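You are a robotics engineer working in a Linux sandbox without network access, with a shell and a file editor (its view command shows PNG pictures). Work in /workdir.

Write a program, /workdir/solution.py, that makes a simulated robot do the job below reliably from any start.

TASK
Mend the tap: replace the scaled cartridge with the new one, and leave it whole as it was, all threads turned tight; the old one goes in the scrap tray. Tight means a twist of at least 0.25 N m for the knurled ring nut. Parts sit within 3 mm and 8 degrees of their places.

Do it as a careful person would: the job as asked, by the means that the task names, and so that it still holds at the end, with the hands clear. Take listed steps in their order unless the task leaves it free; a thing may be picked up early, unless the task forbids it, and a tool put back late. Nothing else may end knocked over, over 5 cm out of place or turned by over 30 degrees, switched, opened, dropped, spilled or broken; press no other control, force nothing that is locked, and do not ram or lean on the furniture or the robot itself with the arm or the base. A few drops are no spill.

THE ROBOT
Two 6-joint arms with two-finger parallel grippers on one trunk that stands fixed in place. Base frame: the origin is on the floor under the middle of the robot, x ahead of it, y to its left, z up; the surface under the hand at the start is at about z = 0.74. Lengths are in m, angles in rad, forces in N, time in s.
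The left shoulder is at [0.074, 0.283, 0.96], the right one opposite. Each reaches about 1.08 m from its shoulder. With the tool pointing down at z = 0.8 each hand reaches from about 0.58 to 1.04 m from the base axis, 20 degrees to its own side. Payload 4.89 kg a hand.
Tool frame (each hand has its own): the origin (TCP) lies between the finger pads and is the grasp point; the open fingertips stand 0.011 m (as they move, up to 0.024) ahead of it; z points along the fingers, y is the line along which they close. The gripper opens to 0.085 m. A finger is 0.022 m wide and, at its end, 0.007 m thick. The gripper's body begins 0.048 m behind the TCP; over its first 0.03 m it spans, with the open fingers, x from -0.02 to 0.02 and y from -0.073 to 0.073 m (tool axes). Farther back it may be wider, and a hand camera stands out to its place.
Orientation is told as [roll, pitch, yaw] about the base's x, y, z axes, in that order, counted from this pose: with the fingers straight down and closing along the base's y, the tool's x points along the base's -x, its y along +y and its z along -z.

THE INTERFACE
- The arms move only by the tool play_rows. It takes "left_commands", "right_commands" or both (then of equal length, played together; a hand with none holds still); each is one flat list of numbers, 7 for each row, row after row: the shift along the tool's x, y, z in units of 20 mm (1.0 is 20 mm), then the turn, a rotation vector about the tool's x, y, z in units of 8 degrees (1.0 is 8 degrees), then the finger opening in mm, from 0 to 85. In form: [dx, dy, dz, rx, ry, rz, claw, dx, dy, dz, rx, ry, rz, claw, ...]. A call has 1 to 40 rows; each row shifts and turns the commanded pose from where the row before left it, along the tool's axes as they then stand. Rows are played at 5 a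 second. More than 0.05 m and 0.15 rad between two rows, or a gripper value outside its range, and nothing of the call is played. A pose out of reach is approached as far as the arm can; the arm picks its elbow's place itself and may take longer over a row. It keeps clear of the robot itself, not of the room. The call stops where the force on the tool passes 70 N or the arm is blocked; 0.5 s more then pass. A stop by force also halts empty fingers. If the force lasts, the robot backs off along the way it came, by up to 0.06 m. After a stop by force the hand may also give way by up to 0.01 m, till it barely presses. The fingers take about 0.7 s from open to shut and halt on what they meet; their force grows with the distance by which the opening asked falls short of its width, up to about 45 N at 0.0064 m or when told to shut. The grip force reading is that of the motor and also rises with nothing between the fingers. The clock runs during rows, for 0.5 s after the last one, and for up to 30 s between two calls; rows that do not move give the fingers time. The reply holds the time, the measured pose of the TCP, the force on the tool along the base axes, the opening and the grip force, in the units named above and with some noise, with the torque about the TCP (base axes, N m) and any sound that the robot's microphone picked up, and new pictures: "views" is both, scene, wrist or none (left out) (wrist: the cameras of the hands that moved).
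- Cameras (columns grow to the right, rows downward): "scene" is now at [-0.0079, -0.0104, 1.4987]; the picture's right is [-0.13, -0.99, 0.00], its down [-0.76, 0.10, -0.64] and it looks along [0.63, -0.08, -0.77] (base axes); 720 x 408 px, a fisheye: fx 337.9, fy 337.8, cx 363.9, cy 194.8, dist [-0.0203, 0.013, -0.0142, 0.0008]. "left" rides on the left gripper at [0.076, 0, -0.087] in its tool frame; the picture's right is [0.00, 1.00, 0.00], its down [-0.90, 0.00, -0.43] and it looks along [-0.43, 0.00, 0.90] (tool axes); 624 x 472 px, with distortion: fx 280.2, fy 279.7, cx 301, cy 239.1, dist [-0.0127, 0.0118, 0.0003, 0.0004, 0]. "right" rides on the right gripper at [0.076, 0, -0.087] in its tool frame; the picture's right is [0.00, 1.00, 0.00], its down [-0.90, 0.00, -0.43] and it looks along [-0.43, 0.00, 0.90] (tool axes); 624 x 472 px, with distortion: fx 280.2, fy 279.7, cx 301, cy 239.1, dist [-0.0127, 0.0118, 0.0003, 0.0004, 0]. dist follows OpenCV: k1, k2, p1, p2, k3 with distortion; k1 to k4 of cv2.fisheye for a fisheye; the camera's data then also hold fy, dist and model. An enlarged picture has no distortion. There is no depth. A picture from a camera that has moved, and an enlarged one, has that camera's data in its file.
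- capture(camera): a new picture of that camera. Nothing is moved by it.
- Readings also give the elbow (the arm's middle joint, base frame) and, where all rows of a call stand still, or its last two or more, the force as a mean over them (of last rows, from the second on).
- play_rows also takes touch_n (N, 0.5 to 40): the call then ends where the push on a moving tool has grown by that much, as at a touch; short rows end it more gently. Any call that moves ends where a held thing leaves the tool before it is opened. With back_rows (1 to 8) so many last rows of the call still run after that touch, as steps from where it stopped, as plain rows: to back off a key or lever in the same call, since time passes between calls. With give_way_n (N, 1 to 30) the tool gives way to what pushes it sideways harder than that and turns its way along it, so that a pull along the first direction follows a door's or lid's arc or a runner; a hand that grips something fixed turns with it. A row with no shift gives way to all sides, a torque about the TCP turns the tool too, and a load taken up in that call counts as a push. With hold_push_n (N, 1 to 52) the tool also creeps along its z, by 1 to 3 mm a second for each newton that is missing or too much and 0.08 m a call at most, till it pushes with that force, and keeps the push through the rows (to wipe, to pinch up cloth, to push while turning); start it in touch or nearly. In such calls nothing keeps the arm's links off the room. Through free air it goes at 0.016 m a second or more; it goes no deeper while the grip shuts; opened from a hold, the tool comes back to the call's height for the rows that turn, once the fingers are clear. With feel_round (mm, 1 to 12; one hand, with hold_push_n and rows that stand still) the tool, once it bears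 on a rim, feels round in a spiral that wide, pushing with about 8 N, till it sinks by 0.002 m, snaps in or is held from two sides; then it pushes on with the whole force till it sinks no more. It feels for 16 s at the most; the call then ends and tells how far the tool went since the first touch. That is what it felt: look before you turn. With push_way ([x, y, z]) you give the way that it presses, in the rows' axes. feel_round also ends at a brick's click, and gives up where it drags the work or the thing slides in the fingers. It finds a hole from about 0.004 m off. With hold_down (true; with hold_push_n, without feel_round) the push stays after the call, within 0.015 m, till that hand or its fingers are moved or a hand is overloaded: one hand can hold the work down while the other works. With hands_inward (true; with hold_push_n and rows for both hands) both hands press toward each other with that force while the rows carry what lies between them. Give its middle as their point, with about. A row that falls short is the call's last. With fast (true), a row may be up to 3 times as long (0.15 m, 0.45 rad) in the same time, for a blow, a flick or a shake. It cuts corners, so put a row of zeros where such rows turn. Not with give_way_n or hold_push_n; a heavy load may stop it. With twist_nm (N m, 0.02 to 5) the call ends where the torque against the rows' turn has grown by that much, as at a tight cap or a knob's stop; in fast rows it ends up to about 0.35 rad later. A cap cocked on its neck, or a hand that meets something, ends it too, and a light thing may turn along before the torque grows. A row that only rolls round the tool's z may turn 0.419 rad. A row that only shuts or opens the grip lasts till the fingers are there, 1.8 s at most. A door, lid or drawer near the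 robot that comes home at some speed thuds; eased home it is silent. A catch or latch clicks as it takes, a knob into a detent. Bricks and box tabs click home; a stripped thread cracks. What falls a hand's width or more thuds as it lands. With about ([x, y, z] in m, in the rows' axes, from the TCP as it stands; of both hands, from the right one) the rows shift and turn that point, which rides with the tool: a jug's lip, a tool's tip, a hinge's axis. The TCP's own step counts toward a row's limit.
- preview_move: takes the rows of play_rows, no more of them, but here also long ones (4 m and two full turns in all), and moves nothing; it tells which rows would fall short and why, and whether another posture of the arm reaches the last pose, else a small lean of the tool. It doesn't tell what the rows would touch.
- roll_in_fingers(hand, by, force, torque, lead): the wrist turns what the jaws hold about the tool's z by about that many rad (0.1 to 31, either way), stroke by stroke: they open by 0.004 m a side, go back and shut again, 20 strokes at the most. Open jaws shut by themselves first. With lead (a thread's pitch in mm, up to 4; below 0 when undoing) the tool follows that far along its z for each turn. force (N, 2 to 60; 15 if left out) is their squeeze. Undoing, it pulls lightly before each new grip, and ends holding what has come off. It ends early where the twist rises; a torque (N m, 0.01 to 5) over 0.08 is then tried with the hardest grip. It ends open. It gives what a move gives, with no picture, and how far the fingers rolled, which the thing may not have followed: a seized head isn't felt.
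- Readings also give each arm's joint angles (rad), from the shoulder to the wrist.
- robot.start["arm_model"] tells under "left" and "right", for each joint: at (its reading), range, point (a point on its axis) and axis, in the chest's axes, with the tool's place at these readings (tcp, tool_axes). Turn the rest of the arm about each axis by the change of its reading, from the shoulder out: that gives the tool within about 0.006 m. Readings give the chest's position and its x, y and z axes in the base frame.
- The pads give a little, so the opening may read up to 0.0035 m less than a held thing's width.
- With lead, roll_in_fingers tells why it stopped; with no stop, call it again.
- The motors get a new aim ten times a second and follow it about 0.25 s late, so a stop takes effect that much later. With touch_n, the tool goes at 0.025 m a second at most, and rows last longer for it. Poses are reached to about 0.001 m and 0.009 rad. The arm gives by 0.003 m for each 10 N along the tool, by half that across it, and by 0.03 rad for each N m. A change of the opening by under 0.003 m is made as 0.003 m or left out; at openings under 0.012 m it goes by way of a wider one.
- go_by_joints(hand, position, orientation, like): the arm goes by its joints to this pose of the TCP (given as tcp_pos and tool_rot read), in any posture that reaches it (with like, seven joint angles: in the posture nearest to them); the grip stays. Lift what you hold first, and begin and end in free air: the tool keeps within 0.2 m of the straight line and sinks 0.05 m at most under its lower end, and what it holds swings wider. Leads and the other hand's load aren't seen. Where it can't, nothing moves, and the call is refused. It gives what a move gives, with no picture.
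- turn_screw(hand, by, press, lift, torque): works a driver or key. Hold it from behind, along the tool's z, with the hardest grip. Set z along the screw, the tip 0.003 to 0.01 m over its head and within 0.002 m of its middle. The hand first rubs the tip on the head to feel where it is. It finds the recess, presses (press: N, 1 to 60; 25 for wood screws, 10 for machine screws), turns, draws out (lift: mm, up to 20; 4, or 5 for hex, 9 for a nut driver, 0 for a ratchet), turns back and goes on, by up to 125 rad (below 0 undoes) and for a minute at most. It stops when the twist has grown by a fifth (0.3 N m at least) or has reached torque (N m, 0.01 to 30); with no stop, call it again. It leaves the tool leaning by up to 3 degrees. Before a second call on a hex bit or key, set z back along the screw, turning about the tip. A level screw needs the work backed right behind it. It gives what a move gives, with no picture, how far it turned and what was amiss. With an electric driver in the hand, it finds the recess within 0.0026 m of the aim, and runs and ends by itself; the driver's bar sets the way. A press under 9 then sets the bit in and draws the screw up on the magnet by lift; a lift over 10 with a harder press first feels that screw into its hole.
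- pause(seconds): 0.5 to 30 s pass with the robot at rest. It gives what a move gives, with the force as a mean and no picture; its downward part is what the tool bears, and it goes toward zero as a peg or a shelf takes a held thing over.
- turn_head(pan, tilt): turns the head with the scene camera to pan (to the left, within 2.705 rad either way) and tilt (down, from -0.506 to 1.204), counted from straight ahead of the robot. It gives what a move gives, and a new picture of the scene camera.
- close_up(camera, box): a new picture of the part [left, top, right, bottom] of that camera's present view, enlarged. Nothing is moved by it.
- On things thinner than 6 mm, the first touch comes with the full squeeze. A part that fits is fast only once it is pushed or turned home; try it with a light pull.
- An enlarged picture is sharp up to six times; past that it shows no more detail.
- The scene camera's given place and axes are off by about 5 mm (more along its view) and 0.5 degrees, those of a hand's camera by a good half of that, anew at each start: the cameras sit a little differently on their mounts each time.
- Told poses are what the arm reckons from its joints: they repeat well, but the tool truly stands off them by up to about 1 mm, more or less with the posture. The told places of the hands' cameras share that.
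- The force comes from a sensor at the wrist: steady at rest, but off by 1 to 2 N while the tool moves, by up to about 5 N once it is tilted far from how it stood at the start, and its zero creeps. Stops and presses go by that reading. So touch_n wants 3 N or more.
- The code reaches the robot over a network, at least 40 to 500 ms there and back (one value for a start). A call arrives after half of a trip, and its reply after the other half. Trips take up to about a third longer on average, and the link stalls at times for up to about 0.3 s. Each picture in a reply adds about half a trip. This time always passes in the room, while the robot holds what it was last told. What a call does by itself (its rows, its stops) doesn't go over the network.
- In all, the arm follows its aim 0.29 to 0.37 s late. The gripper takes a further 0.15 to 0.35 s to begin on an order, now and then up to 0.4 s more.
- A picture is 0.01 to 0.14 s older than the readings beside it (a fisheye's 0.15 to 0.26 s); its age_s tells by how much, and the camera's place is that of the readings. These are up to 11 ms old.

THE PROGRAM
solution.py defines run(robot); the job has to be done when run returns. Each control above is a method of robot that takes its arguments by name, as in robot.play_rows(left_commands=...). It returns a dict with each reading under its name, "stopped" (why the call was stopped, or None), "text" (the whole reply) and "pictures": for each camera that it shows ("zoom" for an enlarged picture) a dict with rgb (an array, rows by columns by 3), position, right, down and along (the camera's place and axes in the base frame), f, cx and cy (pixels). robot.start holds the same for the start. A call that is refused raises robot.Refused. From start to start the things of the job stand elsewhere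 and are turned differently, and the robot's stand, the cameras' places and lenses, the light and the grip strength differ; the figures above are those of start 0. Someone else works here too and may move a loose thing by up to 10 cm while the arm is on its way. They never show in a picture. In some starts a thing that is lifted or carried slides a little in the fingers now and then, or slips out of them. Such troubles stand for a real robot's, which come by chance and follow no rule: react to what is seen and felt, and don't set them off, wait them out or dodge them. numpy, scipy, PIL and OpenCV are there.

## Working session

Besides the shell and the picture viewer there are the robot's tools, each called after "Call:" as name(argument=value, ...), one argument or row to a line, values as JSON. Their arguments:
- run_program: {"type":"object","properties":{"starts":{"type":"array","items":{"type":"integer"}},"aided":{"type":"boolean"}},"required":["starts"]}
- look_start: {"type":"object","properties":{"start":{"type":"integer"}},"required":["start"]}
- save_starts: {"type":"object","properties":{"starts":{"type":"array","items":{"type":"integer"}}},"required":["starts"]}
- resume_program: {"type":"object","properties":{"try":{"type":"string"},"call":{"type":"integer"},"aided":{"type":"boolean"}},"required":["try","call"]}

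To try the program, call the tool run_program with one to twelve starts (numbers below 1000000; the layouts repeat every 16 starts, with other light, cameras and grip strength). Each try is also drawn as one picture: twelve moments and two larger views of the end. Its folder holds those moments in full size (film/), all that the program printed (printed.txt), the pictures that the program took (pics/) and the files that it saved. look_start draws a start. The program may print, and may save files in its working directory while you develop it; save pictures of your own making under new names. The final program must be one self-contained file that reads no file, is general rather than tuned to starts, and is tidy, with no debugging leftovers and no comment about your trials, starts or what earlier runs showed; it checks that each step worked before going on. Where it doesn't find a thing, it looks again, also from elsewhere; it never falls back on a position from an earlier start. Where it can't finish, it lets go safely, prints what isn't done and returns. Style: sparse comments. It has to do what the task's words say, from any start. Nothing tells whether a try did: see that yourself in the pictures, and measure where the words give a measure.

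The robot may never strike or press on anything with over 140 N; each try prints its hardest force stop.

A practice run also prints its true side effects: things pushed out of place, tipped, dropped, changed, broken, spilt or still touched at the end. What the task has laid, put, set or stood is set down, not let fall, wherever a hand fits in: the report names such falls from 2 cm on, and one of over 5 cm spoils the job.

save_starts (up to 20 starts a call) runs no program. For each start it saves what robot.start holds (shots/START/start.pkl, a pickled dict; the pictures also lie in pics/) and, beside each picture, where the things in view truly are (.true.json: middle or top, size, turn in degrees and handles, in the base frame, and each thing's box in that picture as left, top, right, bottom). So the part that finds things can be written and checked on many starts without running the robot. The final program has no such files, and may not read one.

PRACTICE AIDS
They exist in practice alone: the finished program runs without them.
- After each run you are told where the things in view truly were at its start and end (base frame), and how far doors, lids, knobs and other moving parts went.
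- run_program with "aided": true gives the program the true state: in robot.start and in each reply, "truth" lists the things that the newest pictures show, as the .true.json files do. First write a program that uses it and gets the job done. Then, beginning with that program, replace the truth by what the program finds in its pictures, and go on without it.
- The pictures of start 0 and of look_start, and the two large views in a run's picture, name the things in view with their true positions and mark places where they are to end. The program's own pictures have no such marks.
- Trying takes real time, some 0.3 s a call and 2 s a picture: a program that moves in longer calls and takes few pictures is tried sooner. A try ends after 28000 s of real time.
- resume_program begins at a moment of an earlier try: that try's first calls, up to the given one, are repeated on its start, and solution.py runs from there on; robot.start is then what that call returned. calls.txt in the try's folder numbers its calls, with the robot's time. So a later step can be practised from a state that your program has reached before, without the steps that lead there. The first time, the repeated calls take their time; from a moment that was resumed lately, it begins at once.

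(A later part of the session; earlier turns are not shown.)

```bash
cd /workdir && cat dev/build.sh dev/harness.py tmp/drop.py tmp/most.py dev/state.py dev/sum.sh dev/lg.sh dev/sub.py; cat dev/k0.py dev/k9.py
```

```text
#!/bin/bash
# build.sh [hook file]: program + logging harness;  build.sh final: the program alone
cd /workdir
if [ "$1" = final ]; then cat dev/src/[1-9]*.py > solution.py; else cat dev/src/[1-9]*.py $1 dev/harness.py > solution.py; fi
python -c "import solution"


# ---- development harness: logs only; the program above never sees the truth ----
import pickle, sys, time, traceback
np.set_printoptions(precision=1, suppress=True, linewidth=220)
NAMES = {'tap': ('mixer tap', .023), 'lever': ('tap lever', .0315), 'dome': ('chrome dome', 0), 'ring nut': ('knurled ring nut', 0), 'old cartridge': ('scaled cartridge', .0016), 'new cartridge': ('new cartridge', .0016), 'scrap tray': ('scrap tray', 0)}
HOOK = globals().get('HOOK', lambda job, spy: None)
class Spy:
    def __init__(s, robot): s.r, s.start, s.Refused, s.W, s.log, s.n, s.t, s.ctx, s.job = robot, robot.start, robot.Refused, {}, [], 0, 0, [], None
    def say(s, *a): s.out.write(' '.join(map(str, (f'[{s.n} {s.t:.0f}s]', *a))) + '\n'); s.out.flush()
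    def __getattr__(s, k):
        def call(**kw):
            r = getattr(s.r, k)(**kw); s.n += 1; s.t = r.get('time_s', s.t)
            for t in r.pop('truth', None) or []:
                if 'tilt' in t: s.W[t['name']] = dict(t, n=s.n)
            if k == 'close_up':
                a = s.job.arms[kw['camera'] == 'right']
                s.log.append(dict(n=s.n, ctx=list(s.ctx), cam=kw['camera'], pic={k: v for k, v in r['pictures']['zoom'].items() if k != 'rgb'}, jpg=cv2.imencode('.jpg', r['pictures']['zoom']['rgb'], [1, 96, cv2.IMWRITE_JPEG_SAMPLING_FACTOR, cv2.IMWRITE_JPEG_SAMPLING_FACTOR_444])[1] if s.ctx[-1:] != ['survey'] else None, truth=dict(s.W), hand=(a.pose.p, a.aim.R, a.opening), corr=(a.correction.p, a.correction.R), held=a.load and (a.load.name, a.held.p, a.held.R), stack=[p.name for p in s.job.stack], fits=[]))
            extra = {k: v for k, v in r.items() if k == 'heard' or 'reach' in k or k == 'stopped' and v and 'asked' not in v}
            if extra: s.say('   !', extra)
            if 'feel_round' in kw: s.say('   feel', {k: v for k, v in r.items() if not k.startswith(('left_', 'right_', 'chest', 'head', 'text', 'pictures', 'time_s', 'stopped'))})
            if k == 'play_rows':
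                h = 'left' if 'left_commands' in kw else 'right'
                s.rows.write(f"{s.n} {s.t} {'/'.join(s.ctx[-2:])} {h} n={len(kw[h+'_commands'])//7} claw={kw[h+'_commands'][6]:.0f} " + ' '.join(str(r[h+'_'+x]).replace(' ', '') for x in ('tcp_pos', 'tool_rot', 'wrist_force', 'moment', 'opening', 'gripper_force')) + f" other {r[('right' if h == 'left' else 'left') + '_wrist_force']} {str(r['stopped'])[:30]}\n"); s.rows.flush()
            return r
        return call
    def err(s, thing, pose):
        name, off = NAMES.get(thing.name, (0, 0)); t = s.W.get(name)
        if not t or pose is None: return ''
        a = (t['yaw'] - 90)*DEG
        if t['tilt'] > 25: return f"est {pose.p*1000} tilt {pose.tilt/DEG:.0f} true {t['centre']} {t['yaw']} {t['tilt']}"
        c = pose([off, 0, getattr(thing, 'height', 0)/2]) - t['centre']; c[2] = pose(thing.shape.edges[:, :3])[:, 2].min() - t['foot_top_z'][0]
        return f"err {c*1000} yaw {wrap(pose.yaw - a)/DEG:.1f} tilt {pose.tilt/DEG:.1f}/{t['tilt']}" + ' (old truth)'*(t['n'] != s.log[-1]['n'])
def PP(p): return p and (p.p, p.R)
def snapshot(job, spy):
    things = {t.name: PP(t.pose) for t in (job.tap, job.tray, job.dish, job.leaflet, *job.parts)}
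    arms = [dict(aim=PP(a.aim), claw=a.claw, load=a.load and a.load.name, held=PP(a.held), correction=PP(a.correction), f=a.f, middle=a.middle, size=a.size) for a in job.arms]
    spy.snaps[spy.n] = dict(things=things, arms=arms, stack=[p.name for p in job.stack], by=job.tap_seen_by and job.tap_seen_by.name, clutter=np.float16(job.from_clutter), history=len(job.history), step=spy.step)
def restore(spy, s, hist):
    spy.start = dict(spy.start, pictures={n: dict(f=a['f'], cx=a['middle'][0], cy=a['middle'][1], rgb=np.zeros((*a['size'][::-1], 3))) for n, a in zip(('left', 'right'), s['arms'])})
    job = Repair(spy); T = {t.name: t for t in (job.tap, job.tray, job.dish, job.leaflet, *job.parts)}
    for k, p in s['things'].items(): T[k].pose = p and Pose(*p)
    for arm, a in zip(job.arms, s['arms']):
        arm.aim, arm.claw, arm.load, arm.held, arm.correction = Pose(*a['aim']), a['claw'], T.get(a['load']), a['held'] and Pose(*a['held']), Pose(*a['correction'])
    job.restack([T[n] for n in s['stack']]); job.tap_seen_by = s['by'] and job.arms[s['by'] == 'right']; job.from_clutter = np.float64(s['clutter'])
    job.history = [[View(dict(rgb=cv2.imdecode(im, 1), f=f, cx=m[0], cy=m[1], position=p, right=R[:, 0], down=R[:, 1], along=R[:, 2])) for im, f, m, p, R in h] for h in hist]
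    steps = job.steps()[s['step']:]; spy.step = s['step'] - 1
    def work():
        for step in steps:
            if not job.persist(*step[:2]): return print('Not done')
    job.work = work
    return job
def run(robot):
    spy = Spy(robot); spy.out = open('log.txt', 'w'); spy.rows = open('rows.txt', 'w'); G = run.__globals__
    spy.snaps, spy.step, spy.setbacks = {}, -1, 0
    if 'STATE' in G: import base64; spy.n, *st = pickle.loads(base64.b64decode(STATE))
    job = spy.job = restore(spy, *st) if 'STATE' in G else Repair(spy)
    raw = G['search']
    def search(*a, **k):
        r = spy.last = raw(*a, **k)
        if spy.log: spy.log[-1]['fits'].append((r[0], r[1].p, r[1].R))
        return r
    G['search'] = search
    def say(*a):
        spy.say('PRINT', *a); sys.stdout.write(' '.join(map(str, a)) + '\n'); spy.setbacks += 'Setback' in str(a[0])
        if spy.setbacks > G.get('MOST', 3): raise KeyboardInterrupt
    G['print'] = say
    notes = dict(
        inspect=lambda r, arm, thing, *a: f'{r[0]:.2f} {spy.err(thing, r[1])}',
        look_for=lambda r, part, place: f'{np.round(place[:2]*1000)} {r[0]:.2f} ({spy.last[0]:.2f}) {spy.err(part, r[1])}',
        choose_grip=lambda r, *a: f'{r[0].name} {r[1].p*1000} yaw {r[1].yaw/DEG:.0f} tilt {r[1].tilt/DEG:.0f} {r[3]}' , hand_over=lambda r, *a: r.name,
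        measure_tap=lambda r, arm: spy.err(job.tap, job.tap.pose) + f' at {job.tap.pose.p[:2]*1000} {job.tap.pose.yaw/DEG:.1f}',
        glance=lambda r, arm, thing, *a: f'{spy.last[0]:.2f} {spy.err(thing, spy.last[1])} off {(spy.last[1].p - thing.pose.p)*1000}',
        check_load=lambda r, arm: f'{spy.last[0]:.2f} seen {(arm.aim.inv*spy.last[1]).p*1000} {(arm.aim.inv*spy.last[1]).rotvec/DEG} held {arm.held.p*1000} {arm.held.rotvec/DEG} {spy.err(arm.load, arm.pose*arm.held)}',
        lower=lambda r, arm, *a: f'{r*1000:.1f} at {arm.pose.p*1000}', press=lambda r, *a: '', calibrate=lambda r: f'{spy.last[0]:.2f}',
        find=lambda r, thing, *a: f'{thing.pose.p[:2]*1000} {thing.pose.yaw/DEG:.0f}', tighten=lambda r, arm: f'{r} {arm.twist}', prove_seat=lambda r, arm, part: f'{(part.pose.p[2] - job.seat(part).p[2])*1000:.1f}', find_lug=lambda r, arm, part, *a: spy.err(part, part.pose), likely_places=lambda r, *a: [tuple(np.round(p[:2], 2).tolist()) for p in r])
    def watch(o, name):
        f = getattr(o, name)
        def g(*a, **k):
            who = ' '.join(x.name for x in (o, *a) if isinstance(x, (Arm, Thing))); spy.ctx.append(name)
            spy.step += name == 'persist'
            if name in ('persist', 'offer', 'back_out', 'screw_on', 'hand_over', 'pick'): snapshot(job, spy)
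            if name in ('take_off', 'scrap', 'fit', 'seek', 'offer', 'hand_over', 'screw_on'): spy.say('==', name, who)
            try: r = f(*a, **k)
            finally: spy.ctx.pop()
            if name in notes: spy.say('  ', name, who, notes[name](r, *a), f'z {o.pose.p[2]:.4f} F {o.push}' if name == 'press' else '')
            return r
        g.__name__ = name; setattr(o, name, g)
    for o in (job, *job.arms):
        for name in {*notes, 'persist', 'offer', 'take_off', 'scrap', 'fit', 'seek', 'survey', 'pick', 'hold_down', 'pull_off', 'unscrew', 'screw_on', 'tighten', 'prove_seat', 'push_home', 'hand_over', 'park', 'back_out'}:
            if hasattr(o, name): watch(o, name)
    try:
        (HOOK(job, spy) or job.work)()
    except KeyboardInterrupt: pass
    finally:
        pickle.dump((spy.snaps, [[(cv2.imencode('.jpg', v.rgb, [1, 97])[1], v.f, v.middle, v.camera.p, v.camera.R) for v in h] for h in job.history]), open('snaps.pkl', 'wb'))
        import resource; spy.say('END cpu', round(time.process_time()), 'MB', resource.getrusage(0).ru_maxrss//1024); pickle.dump(spy.log, open('shots.pkl', 'wb'))

MOST = 16
def HOOK(job, spy):
    rng = np.random.default_rng(int(spy.start['pictures']['left']['f']*1000)); left = {k: rng.choice([.035, .05, .06, .08, .11, .15, .2]) if rng.random() < CHANCE else 99 for k in range(1, 9)}
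    for arm in job.arms:
        def play(poses, arm=arm, raw=arm.play, **o):
            if arm.load and not o and 'push_home' not in spy.ctx and spy.step in left:
                for k, (a, b) in enumerate(zip([arm.aim, *poses], poses)):
                    left[spy.step] -= norm(a.p - b.p)
                    if left[spy.step] < 0:
                        del left[spy.step]; raw(poses[:k + 1]); part, claw, here = arm.load, arm.claw, arm.aim
                        tilted = here * Pose(R=turn(*rng.normal(0, .25, 2)))
                        if job.gaps(arm, [tilted]).min() > .003: raw(arm.line(here, tilted, .02))
                        arm.load, arm.claw = None, arm.opening + .008; raw([arm.aim]*3); raw(arm.line(arm.aim, here, .02))
                        spy.say('DROP', part.name, here.p*1000); arm.load, arm.claw = part, claw; return raw([here])
            return raw(poses, **o)
        arm.play = play
CHANCE = .5
MOST = 8
import sys, pickle, base64
snaps, hist = pickle.load(open(f'/workdir/runs/{sys.argv[1]}/snaps.pkl', 'rb'))
if len(sys.argv) < 3: print(list(snaps)); sys.exit()
n = int(sys.argv[2]); s = snaps[n]
print('\nSTATE =', base64.b64encode(pickle.dumps((n, s, hist[:s['history']]))))
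#!/bin/bash
# short digest of runs
for r in /workdir/runs/$1_*; do echo "-- $(basename $r)"; 
grep -E "PRINT|tighten|prove_seat|seek|feel |hand_over|'heard': '[^ps]" $r/log.txt | sed 's/  */ /g' | cut -c1-100 | tr '\n' ';'; echo
grep -A8 "== offer" $r/log.txt | grep " lower " | awk '{printf "%s ", $5}'; echo -n " | tw "; grep "screw_on/tighten" $r/rows.txt | grep "n=1 claw=0" | awk '{split($10,a,","); printf "%s ", a[3]}' | tr -d ']'; echo; done
#!/bin/bash
grep -v "inspect .* tap\|calibrate" /workdir/runs/$1/log.txt | sed 's/  */ /g; s/\[ /[/g; s/ \]/]/g; s/; the commanded pose is now the measured one//' | cut -c1-${2:-170}
def sub(f,a,b):
    import glob
    f=glob.glob(f'/workdir/dev/src/{f}*')[0]
    s=open(f).read(); assert s.count(a)==1,(f,a,s.count(a)); open(f,'w').write(s.replace(a,b))
def between(f,a,b,new):
    import glob
    f=glob.glob(f'/workdir/dev/src/{f}*')[0]
    s=open(f).read(); assert s.count(a)==1,(f,a,s.count(a)); i=s.index(a); j=s.index(b,i+1) if b else len(s); open(f,'w').write(s[:i]+new+s[j:])
import sys, pickle, glob; sys.path[:0] = ['/workdir/tmp', '/workdir/dev']
from tools import *
open('/workdir/tmp/sol0.py', 'w').write(''.join(open(f).read() for f in sorted(glob.glob('/workdir/dev/src/[1-9]*.py'))))
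import sol0 as S
from sol0 import *
def shots(run):
    return [dict(s, run=run) for s in pickle.load(open(f'/workdir/runs/{run}/shots.pkl', 'rb')) if s.get('jpg') is not None]
def view(s):
    return View(dict(s['pic'], rgb=cv2.imdecode(s['jpg'], 1)), Pose(*s['corr']) if s['cam'] != 'scene' else Pose())
def history(run):
    snaps, hist = pickle.load(open(f'/workdir/runs/{run}/snaps.pkl', 'rb'))
    return snaps, [[View(dict(rgb=cv2.imdecode(im, 1), f=f, cx=m[0], cy=m[1], position=p, right=R[:, 0], down=R[:, 1], along=R[:, 2])) for im, f, m, p, R in h] for h in hist]
def fit(i, n=420): return cv2.resize(i, None, fx=n/max(i.shape), fy=n/max(i.shape), interpolation=cv2.INTER_AREA)
def job_at(run, n):
    snaps, hist = history(run); s = snaps[n]
    class R:
        class Refused(Exception): pass
        start = pickle.load(open('/workdir/shots/0/start.pkl', 'rb'))
    job = Repair(R); T = {t.name: t for t in (job.tap, job.tray, job.dish, job.leaflet, *job.parts)}
    for k, p in s['things'].items(): T[k].pose = p and Pose(*p)
    for arm, a in zip(job.arms, s['arms']):
        arm.aim, arm.claw, arm.load, arm.held, arm.correction = Pose(*a['aim']), a['claw'], T.get(a['load']), a['held'] and Pose(*a['held']), Pose(*a['correction']); arm.pose = arm.aim
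    job.restack([T[n] for n in s['stack']]); job.from_clutter = np.float64(s['clutter']); job.history = hist[:s['history']]
    return job
import sys; sys.path.insert(0,'dev')
from k0 import *
np.set_printoptions(precision=3,suppress=True,linewidth=200)
def why(job,arm,pose,opening,part):
    b=arm.spheres(pose,opening)
    if b is None: return -1,'reach'
    P,r=b[:,:3],b[:,3]
    d={t.name:t.distance(P)-r for t in job.obstacles(part)}; d['table']=P[:,2]-TABLE-r; d['clutter']=np.hypot(lookup(job.from_clutter,P),np.maximum(P[:,2]-TABLE-CLUTTER,0))-r
    k=min(d,key=lambda k:d[k].min()); return round(float(d[k].min()*1000),1),f'{k}#{d[k].argmin()}'
if __name__=='__main__':
  for run,name in (('036_start63','lever'),('036_start64','lever'),('036_start70','lever'),('036_start71','lever'),('036_start65','old'),('036_start69','dome')):
    snaps,_=pickle.load(open(f'runs/{run}/snaps.pkl','rb')); n=list(snaps)[-1 if name=='lever' else -5]
    job=job_at(run,n); part=getattr(job,name); out=[]
    for arm in job.arms:
        for hand,w,c,*_ in job.grips(part):
            r=[why(job,arm,h,w+.008,part) for h in (hand,job.before(hand))]
            if all(x[1]!='reach' for x in r): out.append((*min(r),arm.name[0],round(hand.yaw/DEG),round(hand.tilt/DEG)))
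    print(run,part.pose.p,round(part.pose.tilt/DEG),sorted(out)[::-1][:6])
```

```bash
cd /workdir && cat dev/mock.py dev/m1.py; ls; ls runs 2>/dev/null | tail -40; df -h . | tail -1; free -m
```

```text
"""Kinematic stand-in for the simulator, for checking logic and planning only."""
import sys,pickle,glob,time,traceback
sys.path.insert(0,'/workdir/dev'); import lay, tools
open('/workdir/tmp/sol.py','w').write(''.join(open(f).read() for f in sorted(glob.glob('/workdir/dev/src/[1-9]*.py'))))
sys.path.insert(0,'/workdir/tmp'); import sol; from sol import *
def lp(t,off=0,z=TABLE,d=0): x,y,a=lay.P(t,off); return standing((x,y),z,(a+d)*DEG)
class FakeView:
    def __init__(s,*a): s.camera=Pose(); s.W=dict(s.m.W)
class Mock:
    class Refused(Exception): pass
    def __init__(s,n,drop=None,move=None,seed=0):
        s.start=pickle.load(open(f'/workdir/shots/{n if n!=2 else 18}/start.pkl','rb')); l=s.l=lay.L[n%16]; l['tap scrap']['centre']=l['tap scrap']['top']
        s.rng=np.random.default_rng(seed); s.drop,s.move=drop,move
        tap=lp(l['mixer tap'],.023)
        s.W={'tap':tap,'scrap tray':lp(l['tap scrap'],d=90),'dish':lp(l['new cartridge']),'leaflet':lp(l['leaflet']),'new cartridge':lp(l['new cartridge'],z=.744),
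             'lever':tap.screwed(.15),'dome':tap.screwed(.112),'ring nut':tap.screwed(.1145),'old cartridge':tap.screwed(.1)}
        s.H={h:dict(cmd=Pose(s.start[h+'_tcp_pos']),pos=Pose(s.start[h+'_tcp_pos']),claw=.085,part=None,push=0,tw=0) for h in('left','right')}
        s.t=0; s.calls=s.pics=0; s.thread=6*np.pi; s.log=[]
    def reply(s,stopped=None):
        r=dict(stopped=stopped,time_s=s.t)
        for h,H in s.H.items(): r.update({h+'_tcp_pos':H['pos'].p,h+'_tool_rot':Rotation.from_matrix(H['pos'].R).as_euler('xyz'),h+'_wrist_force':[0,0,H['push']],h+'_moment':[0,0,H['tw']],h+'_opening':H['w'] if H['part'] else H['claw']})
        return r
    def turn_head(s,**k): pass
    def pause(s,seconds): s.t+=seconds; return s.reply()
    def close_up(s,**k): s.pics+=1; s.t+=1; return dict(pictures=dict(zoom=None))
    def level(s,p):
        P=np.array([[p[0],p[1],TABLE+.002]])
        return max([TABLE]+[TABLE+h for k,sh,h in(('tap',TAP,.025),('scrap tray',TRAY,.004),('dish',DISH,.004)) if sh.distance(s.W[k].inv(P))[0]<0])
    def scatter(s,part,c,r,Rs):
        while True:
            p=c+turn(z=s.rng.uniform(0,7))@[s.rng.uniform(*r),0,0]; pose=part.resting(p,s.level(p),Rs[s.rng.integers(len(Rs))],part.middle)
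            P=pose(part.shape.points)+.0045*UP
            if min(t.shape.distance(s.W[t.name].inv(P)).min() for t in s.things.values() if t is not part)>.004 and lookup(s.job.from_clutter,P).min()>.02: break
        s.W[part.name]=pose; s.log.append(f'{part.name} at {pose.p} tilt {pose.tilt/DEG:.0f}')
    def play_rows(s,touch_n=None,twist_nm=None,**k):
        h='left' if 'left_commands' in k else 'right'; H=s.H[h]; arm=s.job.arms[h=='right']; rows=np.reshape(k[h+'_commands'],(-1,7)); s.calls+=1; s.t+=.8; tap=s.W['tap']
        assert 1<=len(rows)<=40
        for r in rows:
            assert norm(r[:3])<=2.5 and (norm(r[3:6])*8*DEG<=.15 or (norm(r[3:5])<1e-4 and abs(r[5])*8*DEG<=.419)) and 0<=r[6]<=85,r
            H['cmd']=H['cmd']*Pose(r[:3]*FLIP*.02,turn(*r[3:6]*FLIP*8*DEG)); s.t+=.2+(.6 if len(rows)==1 and abs(H['claw']-r[6]/1000)>.002 else 0); H['claw']=r[6]/1000
            c=H['cmd']; assert arm.links(c+-.002*UP) is not None or arm.links(c) is not None,('out of reach',h,c.p,arm.posture(c)[2])
            if H['part'] and H['claw']>H['w']: H['part']=None
            if not H['part']:
                for p in s.job.parts:
                    q=s.W[p.name].inv*H['pos']; w=p.width
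                    if norm((s.W[p.name].p-tap.p)[:2])<.01 and abs(q.p[2]-p.hold)>.006: continue
                    w=.022 if q.p[0]>.04 and p.shape is LEVER else p.height if abs(q.R[2,1])>.7 else w
                    if (norm(q.p-p.middle)<.033 or w==.022 and norm(q.p-[.055,0,.03])<.01) and H['claw']<w<=H.get('last',1) and not (p is s.job.nut and s.job.dome in s.job.stack): H.update(part=p,w=w,held=q.inv); break
            H['last']=H['claw']; p=H['part']; z=c.p[2]; H['tw']=0; stop=None
            if p:
                pose=c*H['held']; over=norm((pose.p-tap.p)[:2])<.004; low=pose(p.shape.edges[:,:3])[:,2].min()
                floor=TABLE+p.seat+(p is s.job.nut)*(6*np.pi-s.thread)*THREAD if over else s.level(pose.p)
                z+=max(0,floor-low)
                if p is s.job.nut and over and (s.thread>0 or floor>low):
                    s.thread=max(0,s.thread+r[5]*8*DEG); H['tw']=max(0,s.thread-6*np.pi)*5
                    if s.thread>0: z=c.p[2]+floor-low
                    if twist_nm and H['tw']>twist_nm: stop='asked'; s.thread=6*np.pi
            elif H['claw']<.035:
                tip=c(-fingertip(H['claw'])*UP); tops=[s.W[q.name].p[2]+q.height for q in s.job.parts if norm((s.W[q.name].p-tip)[:2])<.01 and (H['claw']<.01 or not q.keyed)]
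                z+=max(0,max(tops+[s.level(tip)])-tip[2])
            H['pos']=c+(z-c.p[2])*UP; H['push']=2200*(z-c.p[2])
            if p: s.W[p.name]=H['pos']*H['held']
            if p and s.drop and s.drop[0]==p.name and arm.load and not touch_n and norm(r[:2])>.3:
                s.drop=(s.drop[0],s.drop[1]-1)
                if s.drop[1]<=0:
                    A=p.attitudes(); k_=s.rng.integers(3); A=[R for R in A if round(R[2,2])==k_-1] or A
                    s.scatter(p,c.p,(0,.18),A); H['part']=s.drop=None; stop='the held thing left the tool'
            if s.move and not p and s.t>s.move[1]:
                q=s.things[s.move[0]]
                if .1<norm(s.W[q.name].p-c.p)<.2 and norm((s.W[q.name].p-tap.p)[:2])>.05: s.scatter(q,s.W[q.name].p,(.05,.1),[s.W[q.name].R]); s.move=None
            if touch_n and abs(H['push'])>touch_n: stop='asked'
            if stop:
                for G in s.H.values(): G['cmd']=G['pos']; G['push']=0
                return s.reply(stop)
        return s.reply()
def trial(n,verbose=False,**kw):
    m=Mock(n,**kw); job=m.job=Repair(m); m.things={t.name:t for t in(job.tap,job.tray,job.dish,job.leaflet,*job.parts)}
    for a in job.arms: a.aim=a.pose=m.H[a.name]['cmd']
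    def search(views,shape,guesses,extent,*a,**k):
        for t in m.things.values():
            c=getattr(t,'middle',UP*0); T=m.W[t.name]
            for g in guesses:
                if t.shape is shape and norm(g(c)-T(c))<norm(extent)+.004 and g.R[:,2]@T.R[:,2]>.9: return .5,(T if getattr(t,'keyed',1) else T.screwed(angle=(T.inv*g).yaw))
        return 0.05,guesses[0]
    sol.search=search; sol.settle=lambda v,sh,p,*a:search(v,sh,[p],(0,0,0)); sol.View=FakeView; Arm.calibrate=lambda s:True
    Bench.by_colour=staticmethod(lambda v,shape,*a:(.5,[m.W[t.name] for t in m.things.values() if t.shape is shape][-1]))
    def chart(s,views):
        c=np.array(m.l['small teal t-shirt']['centre'][:2]); free=(norm(GRID[...,:2]-c,axis=2)>.115)&(abs(GRID[...,1])<.58)&(abs(GRID[...,0]-.73)<.42)
        s.from_clutter=ndimage.distance_transform_edt(free)*CELL
    Bench.chart=chart; Bench.find_lug=lambda *a:None
    Bench.change=lambda s,e:sum(np.exp(-(norm((GRID-W[p.name](p.middle))[...,:2]-.008,axis=2)/.02)**2) for p in s.parts for W in(e[0].W,m.W) if norm(e[0].W[p.name].p-m.W[p.name].p)>.005)+0*GRID[...,0]
    FakeView.m=m
    Bench.is_blue=lambda s,v,part,pose:norm(m.W['new cartridge'].p-pose.p)<.01
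    out=[]; sol.print=lambda *a:out.append(' '.join(map(str,a)))
    for name in('pick','set_down','hand_over','hold_down'):
        def wrapped(*a,f=getattr(job,name),name=name):
            r=f(*a)
            if verbose: out.append({'pick':lambda:f'{r.name[0].upper()}:{a[0].name[:4]}','set_down':lambda:f'->{a[1].p[:2]}{a[1].yaw/DEG:.0f}','hand_over':lambda:f'HO {a[0].name}>{r.name}','hold_down':lambda:f'(h{heading(a[0].aim.R[:,2])/DEG:.0f},{a[0].aim.tilt/DEG:.0f})'}[name]())
            return r
        setattr(job,name,wrapped)
    t0=time.time()
    try: job.work()
    except Exception: out.append(traceback.format_exc()[-900:])
    tap=m.W['tap']; ok=all(norm(m.W[p.name].p-tap.screwed(p.seat).p)<.002 for p in job.parts if p is not job.old) and norm(m.W['old cartridge'].p-m.W['scrap tray'].p)<.06
    print(n,'OK ' if ok else 'FAIL',f't={m.t:.0f} calls={m.calls} pics={m.pics} cpu={time.time()-t0:.0f}',kw or '',*m.log,'|',*(out if verbose or not ok else [len(out)]),flush=True)
    return ok
if __name__=='__main__':
    for n in map(int,sys.argv[1:]): trial(n,True)
import sys; sys.path.insert(0,'/workdir/dev')
import mock; from mock import *
np.set_printoptions(precision=3,suppress=True)
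init=Mock.__init__
def noisy(s,n,**k):
    init(s,n,**k); r=s.rng
    d=Pose(np.r_[r.normal(0,.006,2),0],turn(z=r.normal(0,.03))); tap=s.W['tap']; new=tap*d
    for name in('tap','lever','dome','ring nut','old cartridge'): s.W[name]=new*tap.inv*s.W[name]
    for name in('leaflet','scrap tray'): s.W[name]=s.W[name]*Pose(np.r_[r.normal(0,.006,2),0],turn(z=r.normal(0,.02)))
Mock.__init__=noisy
mode,a,b=sys.argv[1],int(sys.argv[2]),int(sys.argv[3])
names=['lever','dome','ring nut','old cartridge','new cartridge']
for seed in range(a,b):
    r=np.random.default_rng(seed+999); kw={}
    if 'd' in mode: kw['drop']=(names[r.integers(5)],int(r.integers(1,12)))
    if 'm' in mode: kw['move']=(['lever','dome','ring nut','new cartridge'][r.integers(4)],int(r.integers(0,400)))
    trial(seed%16,seed=seed,**kw)
dev
pics
runs
shots
solution.py
start0
tmp
029_start47
030_start36
030_start37
030_start39
030_start40
030_start41
030_start42
031_start39
032_start39
033_start39
034_start38
034_start39
034_start43
034_start44
034_start45
034_start46
034_start48
034_start49
035_start43
035_start51
035_start52
035_start53
035_start54
035_start55
035_start56
035_start57
035_start58
035_start59
035_start60
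035_start61
036_start62
036_start63
036_start64
036_start65
036_start67
036_start68
036_start69
036_start70
036_start71
036_start72
/dev/vda        252G  3.2G   78G   4% /
               total        used        free      shared  buff/cache   available
Mem:            3984         349        3506          13         356        3635
Swap:              0           0           0
```

```bash
cd /workdir && for s in 67 68 69; do echo "--- $s"; dev/lg.sh 036_start$s 150 | awk '/DROP/{f=1} f' | grep -v "press\|glance\|measure_tap" | head -42; done
```

```text
--- 67
[33 62s] DROP lever [731. 211.4 917.1]
[34 63s] PRINT Setback: the lever slipped out of the fingers
[42 71s] == seek lever
[42 71s] likely_places lever [(0.75, 0.36), (0.73, 0.21), (0.75, 0.42), (0.73, 0.18), (0.7, -0.03), (0.67, 0.2), (0.76, -0.06), (0.74, 0.11), (0.61, 0
[50 95s] look_for lever [745. 355.] 0.33 (0.33) est [724.8 350. 764.8] tilt 88 true [0.745, 0.379, 0.759] 82.0 90 
[50 95s] == take_off lever
[50 95s] choose_grip lever left [737.7 348.2 773.2] yaw 82 tilt 0 0.02 
[55 112s] inspect left lever 0.30 est [724.9 350. 764.3] tilt 87 true [0.745, 0.379, 0.759] 82.0 90 
[55 112s] choose_grip lever left [737.8 348.3 773.] yaw 82 tilt 0 0.02 
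[59 121s] == hand_over left
[60 121s] check_load left 0.41 seen [-0.8 12.8 -8.6] [86.7 10.7 -10.1] held [-0.6 12.4 -8.7] [86.7 10.7 -10.1] est [725. 349.2 831.4] tilt 87 true [0.
[65 132s] check_load left 0.37 seen [1.4 12.8 -9.8] [86.3 15. -15.2] held [1. 12.3 -10.2] [86.3 15. -15.2] est [546.8 79. 1183.] tilt 90 true [0.557, 
[67 136s] PRINT Setback: the hands met
[79 151s] == take_off lever
[79 151s] == hand_over left
[80 151s] check_load left 0.46 seen [-1.5 12. -10.] [86.2 15.1 -13.8] held [1. 12.3 -10.2] [86.3 15. -15.2] est [702.2 411.8 1190.3] tilt 87 true [0.7
[85 162s] check_load left 0.38 seen [0.2 12.6 -14.8] [85.8 18.3 -18.8] held [0. 12.3 -14.7] [85.8 18.3 -18.8] est [545.2 80.9 1179.7] tilt 90 true [0.
[94 179s] hand_over left right 
[97 185s] check_load right 0.30 seen [68.6 -0.4 -49.] [1.1 0.1 179.8] held [69.2 0.3 -49.6] [1.1 0.1 179.8] err [-14.4 5.6 -9.5] yaw -0.4 tilt 0.9/4 
[100 190s] PRINT Setback: the lever met nothing to stand on
[106 197s] == take_off lever
[108 203s] check_load right 0.32 seen [71.6 0.5 -51.3] [0.4 0.2 179.9] held [71.2 0.6 -51.6] [0.4 0.2 179.9] err [-17. 5.7 -11.] yaw -0.1 tilt 0.3/3 
[110 208s] PRINT Setback: the lever met nothing to stand on
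[116 214s] == take_off lever
[117 218s] ! {'stopped': 'stopped in row 6 (right hand): the held thing left the tool', 'heard': 'thud'}
[117 218s] PRINT Setback: the lever slipped out of the fingers
[125 225s] == seek lever
[125 225s] likely_places lever [(0.7, -0.33), (1.0, -0.24), (0.99, -0.18), (0.7, -0.18), (0.99, -0.12), (0.69, 0.06), (0.62, 0.09), (0.74, 0.11), (1.0
[128 230s] look_for lever [702. -331.] 0.00 (0.06) err [-304.2 -103.1 0.] yaw 121.2 tilt 90.1/0 
[137 252s] look_for lever [1000. -245.] 0.31 (0.31) err [0.7 -1.6 0.] yaw -0.7 tilt 1.5/0 
[137 252s] == take_off lever
[137 252s] choose_grip lever right [1000.2 -221. 765.1] yaw 63 tilt 16 0.02 
[141 266s] inspect right lever 0.26 err [0.1 -1.6 -0.2] yaw -0.1 tilt 0.9/0 
[141 266s] choose_grip lever right [1000.3 -221. 765.8] yaw 64 tilt 30 0.02 
[147 281s] ! {'stopped': 'stopped in row 16 (right hand): the held thing left the tool'}
[147 281s] PRINT Setback: the lever slipped out of the fingers
[153 291s] PRINT Not done: take off the lever
[153 291s] PRINT Not done: take off the dome
[153 291s] PRINT Not done: take off the ring nut
[153 291s] PRINT Not done: scrap the old cartridge
[153 291s] PRINT Not done: fit the new cartridge
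[153 291s] PRINT Not done: fit the ring nut
--- 68
[34 65s] DROP lever [705.7 88.8 917.1]
[35 66s] PRINT Setback: the lever slipped out of the fingers
[43 74s] == seek lever
[43 74s] likely_places lever [(0.63, 0.2), (0.71, 0.09), (0.81, 0.21), (0.64, 0.26), (0.76, 0.05), (0.65, 0.01), (0.76, -0.24), (0.79, -0.02), (0.72, 
[52 99s] look_for lever [630. 200.] 0.34 (0.34) err [-0.3 -0.9 1.7] yaw -0.0 tilt 0.9/0 
[52 99s] == take_off lever
[52 99s] choose_grip lever left [630.2 217.8 765.2] yaw 52 tilt 1 0.02 
[58 119s] inspect left lever 0.42 err [0. -1.4 1.8] yaw -0.5 tilt 0.3/0 
[58 119s] choose_grip lever left [630.4 217.5 763.2] yaw 51 tilt 0 0.02 
[65 133s] check_load left 0.45 seen [-0.6 0.6 -22.2] [-0.1 0. 29.8] held [0. 0. -23.2] [0. 0. 30.] err [-0.1 -0.7 -0.4] yaw -0.1 tilt 0.2/0 
[68 139s] lower left -0.5 at [690.4 164.3 762.7] 
[77 148s] == take_off dome
[77 148s] choose_grip dome left [719.2 -6.1 877.3] yaw -10 tilt 0 0.02 
[82 162s] choose_grip dome left [719.5 -5.8 877.3] yaw -10 tilt 0 0.02 
[91 183s] ! {'heard': 'pop'}
[101 200s] DROP dome [719.4 -6. 961.5]
[102 202s] PRINT Setback: the dome slipped out of the fingers
[111 213s] == seek dome
[111 213s] likely_places dome [(0.72, -0.01), (0.74, 0.12), (0.86, -0.0), (0.75, -0.17), (0.76, 0.21), (0.74, -0.07), (0.79, -0.02), (0.67, -0.06), (0
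[120 235s] look_for dome [719. -6.] 0.14 (0.14) est [722.8 5.1 865.3] tilt 2 true [0.721, 0.011, 0.888] 82.0 40 
[129 257s] look_for dome [740. 120.] 0.20 (0.20) est [746. 143.6 764.4] tilt 88 true [0.721, 0.011, 0.888] 82.0 40 
[138 278s] look_for dome [855. -5.] 0.20 (0.20) est [799.2 -46.9 769.2] tilt 89 true [0.721, 0.011, 0.888] 82.0 40 
[146 298s] look_for dome [750. -175.] 0.24 (0.24) est [830.7 -188.5 773.1] tilt 89 true [0.721, 0.011, 0.888] 82.0 40 
[146 298s] == take_off dome
[146 298s] choose_grip dome right [822.8 -194.6 782.7] yaw -142 tilt 15 0.02 
[149 304s] inspect right dome 0.07 est [830.2 -172.1 773.1] tilt 89 true [0.721, 0.011, 0.888] 82.0 40 
[149 304s] PRINT Setback: the dome is not where it was last seen
[158 313s] == seek dome
[158 313s] likely_places dome [(0.83, -0.19), (0.75, -0.17), (0.79, -0.24), (0.86, -0.0), (0.74, -0.07), (0.79, -0.02), (0.67, -0.06), (0.76, 0.05), (
[166 334s] look_for dome [831. -189.] 0.16 (0.16) est [812.3 -167.1 765.8] tilt 92 true [0.721, 0.011, 0.888] 82.0 40 
[175 354s] look_for dome [750. -170.] 0.22 (0.22) est [820.8 -175.4 772.4] tilt 89 true [0.721, 0.011, 0.888] 82.0 40 
[183 374s] look_for dome [792. -238.] 0.16 (0.16) est [760.2 -291.8 763.2] tilt 87 true [0.721, 0.011, 0.888] 82.0 40 
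[192 393s] look_for dome [855. -5.] 0.14 (0.14) est [776. -17.2 796.9] tilt 88 true [0.721, 0.011, 0.888] 82.0 40 
[192 393s] == take_off dome
[192 393s] choose_grip dome right [812.9 -181.5 782.] yaw -142 tilt 15 0.02 
[194 399s] inspect right dome 0.11 est [802.2 -175.7 772.4] tilt 89 true [0.721, 0.011, 0.888] 82.0 40 
[194 399s] PRINT Setback: the dome is not where it was last seen
[203 408s] == seek dome
[203 408s] likely_places dome [(0.82, -0.18), (0.79, -0.24), (0.74, -0.07), (0.79, -0.02), (0.75, -0.17), (0.67, -0.06), (0.76, 0.05), (0.72, -0.01), 
[211 428s] look_for dome [821. -175.] 0.00 (0.14) est [760.1 -170.7 760.2] tilt 87 true [0.721, 0.011, 0.888] 82.0 40 
[218 446s] look_for dome [792. -238.] 0.15 (0.14) est [757.6 -291.5 771.] tilt 89 true [0.721, 0.011, 0.888] 82.0 40 
[223 455s] look_for dome [743. -72.] 0.19 (0.19) est [712.6 -31.9 796.4] tilt 90 true [0.721, 0.011, 0.888] 82.0 40 
--- 69
[35 63s] DROP lever [767.6 79.4 956.7]
[36 65s] PRINT Setback: the lever slipped out of the fingers
[45 73s] == seek lever
[45 73s] likely_places lever [(0.71, 0.17), (0.77, 0.08), (0.67, 0.22), (0.97, -0.06), (0.79, 0.13), (0.83, 0.07), (0.83, 0.19), (0.9, 0.07), (0.86, 0
[53 94s] look_for lever [705. 170.] 0.39 (0.39) est [711.2 161.7 767.8] tilt 177 true [0.694, 0.189, 0.753] 33.0 177 
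[53 94s] == take_off lever
[53 94s] choose_grip lever left [711.3 161.8 766.3] yaw -57 tilt 3 0.02 
[57 103s] inspect left lever 0.39 est [711.5 162.1 768.3] tilt 178 true [0.694, 0.189, 0.753] 33.0 177 
[57 103s] choose_grip lever left [711.4 162.2 766.8] yaw -57 tilt 2 0.02 
[61 112s] == hand_over left
[62 112s] check_load left 0.51 seen [-0. -0.4 0.7] [-0.3 -179.8 0.1] held [0. 0. 1.5] [0. -180. 0.] est [711.4 161.9 834.7] tilt 178 true [0.694, 0.18
[67 123s] check_load left 0.46 seen [-0.4 0.4 1.9] [0.6 -179.1 0.1] held [0. 0. 1.5] [0. -180. 0.] est [582.4 42.7 1114.8] tilt 90 true [0.571, 0.031,
[76 141s] hand_over left right 
[79 149s] check_load right 0.48 seen [-55.1 0.5 -30.8] [-0. 0.2 0.1] held [-55. 0. -32.] [0. 0. 0.] err [0.4 0.8 -0.2] yaw -0.3 tilt 0.4/1 
[81 154s] lower right -1.4 at [695.6 43.7 770.6] 
[84 156s] choose_grip lever left [665. 90. 763.2] yaw -58 tilt 0 0.02 
[92 174s] inspect left lever 0.45 err [-0.9 -0.8 -0.7] yaw -0.7 tilt 2.4/0 
[92 174s] choose_grip lever left [664.3 89.9 763.2] yaw -58 tilt 0 0.02 
[99 186s] check_load left 0.46 seen [-1.3 -0.1 -22.3] [-0. -0.3 -0.4] held [0. 0. -23.2] [0. 0. 0.] err [-0.2 -0.8 -0.3] yaw -0.5 tilt 0.0/0 
[101 190s] lower left -0.9 at [675.1 94.4 762.3] 
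[110 199s] == take_off dome
[110 199s] choose_grip dome left [862.7 128.5 877.3] yaw -58 tilt 0 0.02 
[115 212s] choose_grip dome left [862.8 128.6 877.3] yaw -57 tilt 0 0.02 
[125 233s] ! {'heard': 'pop'}
[135 249s] DROP dome [862.5 129.1 961.5]
[136 250s] PRINT Setback: the dome slipped out of the fingers
[145 258s] == seek dome
[145 258s] likely_places dome [(0.86, 0.13), (0.9, 0.06), (1.02, 0.16), (0.92, 0.28), (1.1, 0.16), (0.82, 0.19), (0.79, 0.13), (0.89, 0.19), (0.83, 0.
[152 275s] look_for dome [863. 129.] 0.16 (0.16) est [867.1 128.7 850.2] tilt 2 true [0.879, 0.133, 0.889] 36.0 38 
[156 282s] look_for dome [900. 55.] 0.16 (0.16) est [875.5 101.9 799.4] tilt 90 true [0.879, 0.133, 0.889] 36.0 38 
[158 287s] look_for dome [1015. 155.] 0.47 (0.47) est [1051.9 165. 771.] tilt 90 true [0.879, 0.133, 0.889] 36.0 38 
[158 287s] == take_off dome
[158 287s] PRINT Setback: no hand can get at the dome
[167 295s] == seek dome
[167 295s] likely_places dome [(1.05, 0.16), (1.02, 0.16), (1.1, 0.16), (0.93, 0.13), (0.92, 0.28), (0.9, 0.05), (0.89, 0.19), (0.82, 0.19), (0.83, 0.
[170 300s] look_for dome [1052. 165.] 0.27 (0.27) est [1106.7 204.4 768.6] tilt 90 true [0.879, 0.133, 0.889] 36.0 38 
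[174 305s] PRINT Setback: the left arm fell short of its goal
[183 312s] == seek dome
[183 312s] likely_places dome [(1.05, 0.16), (0.93, 0.13), (1.02, 0.16), (1.1, 0.16), (0.89, 0.19), (0.9, 0.07), (0.82, 0.19), (0.83, 0.07), (0.86, 0.
[186 319s] look_for dome [1052. 165.] 0.27 (0.27) est [1109.5 202.9 764.8] tilt 90 true [0.878, 0.133, 0.889] 38.0 38 
[189 323s] look_for dome [933. 132.] 0.31 (0.31) est [881.6 83.1 793.1] tilt 89 true [0.878, 0.133, 0.889] 37.0 38 
[189 323s] == take_off dome
```

```bash
cd /workdir && for r in runs/0[12]* runs/03[0-5]*; do [ -f $r/log.txt ] && grep -q "slipped out" $r/log.txt && { echo "--- $r"; dev/lg.sh $(basename $r) 150 | grep -B2 -A6 "slipped out" | grep -v "likely\|press" | head -12; }; done 2>/dev/null | cut -c1-150 | head -120; ls runs | wc -l
```

```text
--- runs/021_start12
[258 565s] inspect left dome 0.43 err [0. 1.1 0.2] yaw 0.2 tilt 0.3/0 
[263 578s] ! {'stopped': 'stopped in row 6 (left hand): the held thing left the tool'}
[263 578s] PRINT Setback: the dome slipped out of the fingers
[271 587s] == seek dome
[275 606s] inspect left dome 0.39 err [-0.6 1. 0.3] yaw -10.0 tilt 0.4/0 
[275 606s] == fit dome
[275 606s] PRINT Setback: no hand can get at the dome
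[283 617s] == seek dome
--- runs/026_start35
[437 946s] inspect left lever 0.44 err [-0.4 0.3 -0.5] yaw -0.9 tilt 2.0/0 
[442 958s] ! {'stopped': 'stopped in row 6 (left hand): the held thing left the tool'}
[442 958s] PRINT Setback: the lever slipped out of the fingers
[450 968s] == seek lever
[455 986s] inspect left lever 0.10 err [-13.7 11.4 -4.2] yaw -174.1 tilt 93.1/0 
[459 1002s] inspect left lever 0.36 err [-0.5 1.2 -0.6] yaw 0.8 tilt 2.2/0 
[459 1002s] == fit lever
[464 1014s] inspect left lever 0.43 err [-1. 0.2 -0.4] yaw 0.3 tilt 1.5/0 
--- runs/030_start39
[403 846s] inspect left lever 0.41 err [-0.6 0.4 -1.2] yaw -0.6 tilt 1.1/0 
[408 857s] ! {'stopped': 'stopped in row 6 (left hand): the held thing left the tool'}
[408 857s] PRINT Setback: the lever slipped out of the fingers
[416 867s] == seek lever
[420 884s] inspect left lever 0.38 err [-1.2 -0.1 -0.8] yaw -1.3 tilt 0.7/0 
[420 884s] == fit lever
[426 898s] inspect left lever 0.39 err [-1.2 0. -0.8] yaw -0.5 tilt 0.7/0 
[430 908s] ! {'stopped': 'stopped in row 6 (left hand): the held thing left the tool'}
[430 908s] PRINT Setback: the lever slipped out of the fingers
[439 919s] == seek lever
[444 938s] inspect left lever 0.29 est [839.7 364.3 759.5] tilt 88 true [0.874, 0.36, 0.759] 147.0 90 
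[449 953s] inspect left lever 0.23 est [837.9 364.6 764.] tilt 89 true [0.874, 0.36, 0.759] 147.0 90 
--- runs/034_start46
[120 220s] ! {'stopped': 'stopped in row 4 (left hand): the held thing left the tool'}
[120 220s] PRINT Setback: the ring nut slipped out of the fingers
[129 232s] == seek ring nut
[137 251s] look_for ring nut [797. 17.] 0.47 (0.47) err [-0.1 0.1 -0.3] yaw -119.5 tilt 0.5/0 
[137 251s] == take_off ring nut
[137 251s] choose_grip ring nut left [796.9 17. 885.3] yaw -17 tilt 0 0.02 
[143 260s] inspect left ring nut 0.50 err [-0.4 -0. -0.3] yaw -119.6 tilt 0.3/0 
--- runs/035_start61
[181 374s] choose_grip new cartridge left [760.4 72.4 795.] yaw -11 tilt 0 0.02 
[185 384s] ! {'stopped': 'stopped in row 5 (left hand): the held thing left the tool'}
[185 384s] PRINT Setback: the new cartridge slipped out of the fingers
[194 394s] == seek new cartridge
[202 418s] look_for new cartridge [755. 70.] 0.53 (0.53) err [1. 0.3 -0.2] yaw -1.4 tilt 0.1/0 
[202 418s] == fit new cartridge
[202 418s] choose_grip new cartridge left [759.5 79.7 794.1] yaw -21 tilt 0 0.02 
[202 418s] choose_grip new cartridge left [759.5 79.7 794.1] yaw -21 tilt 0 0.02 
82
```

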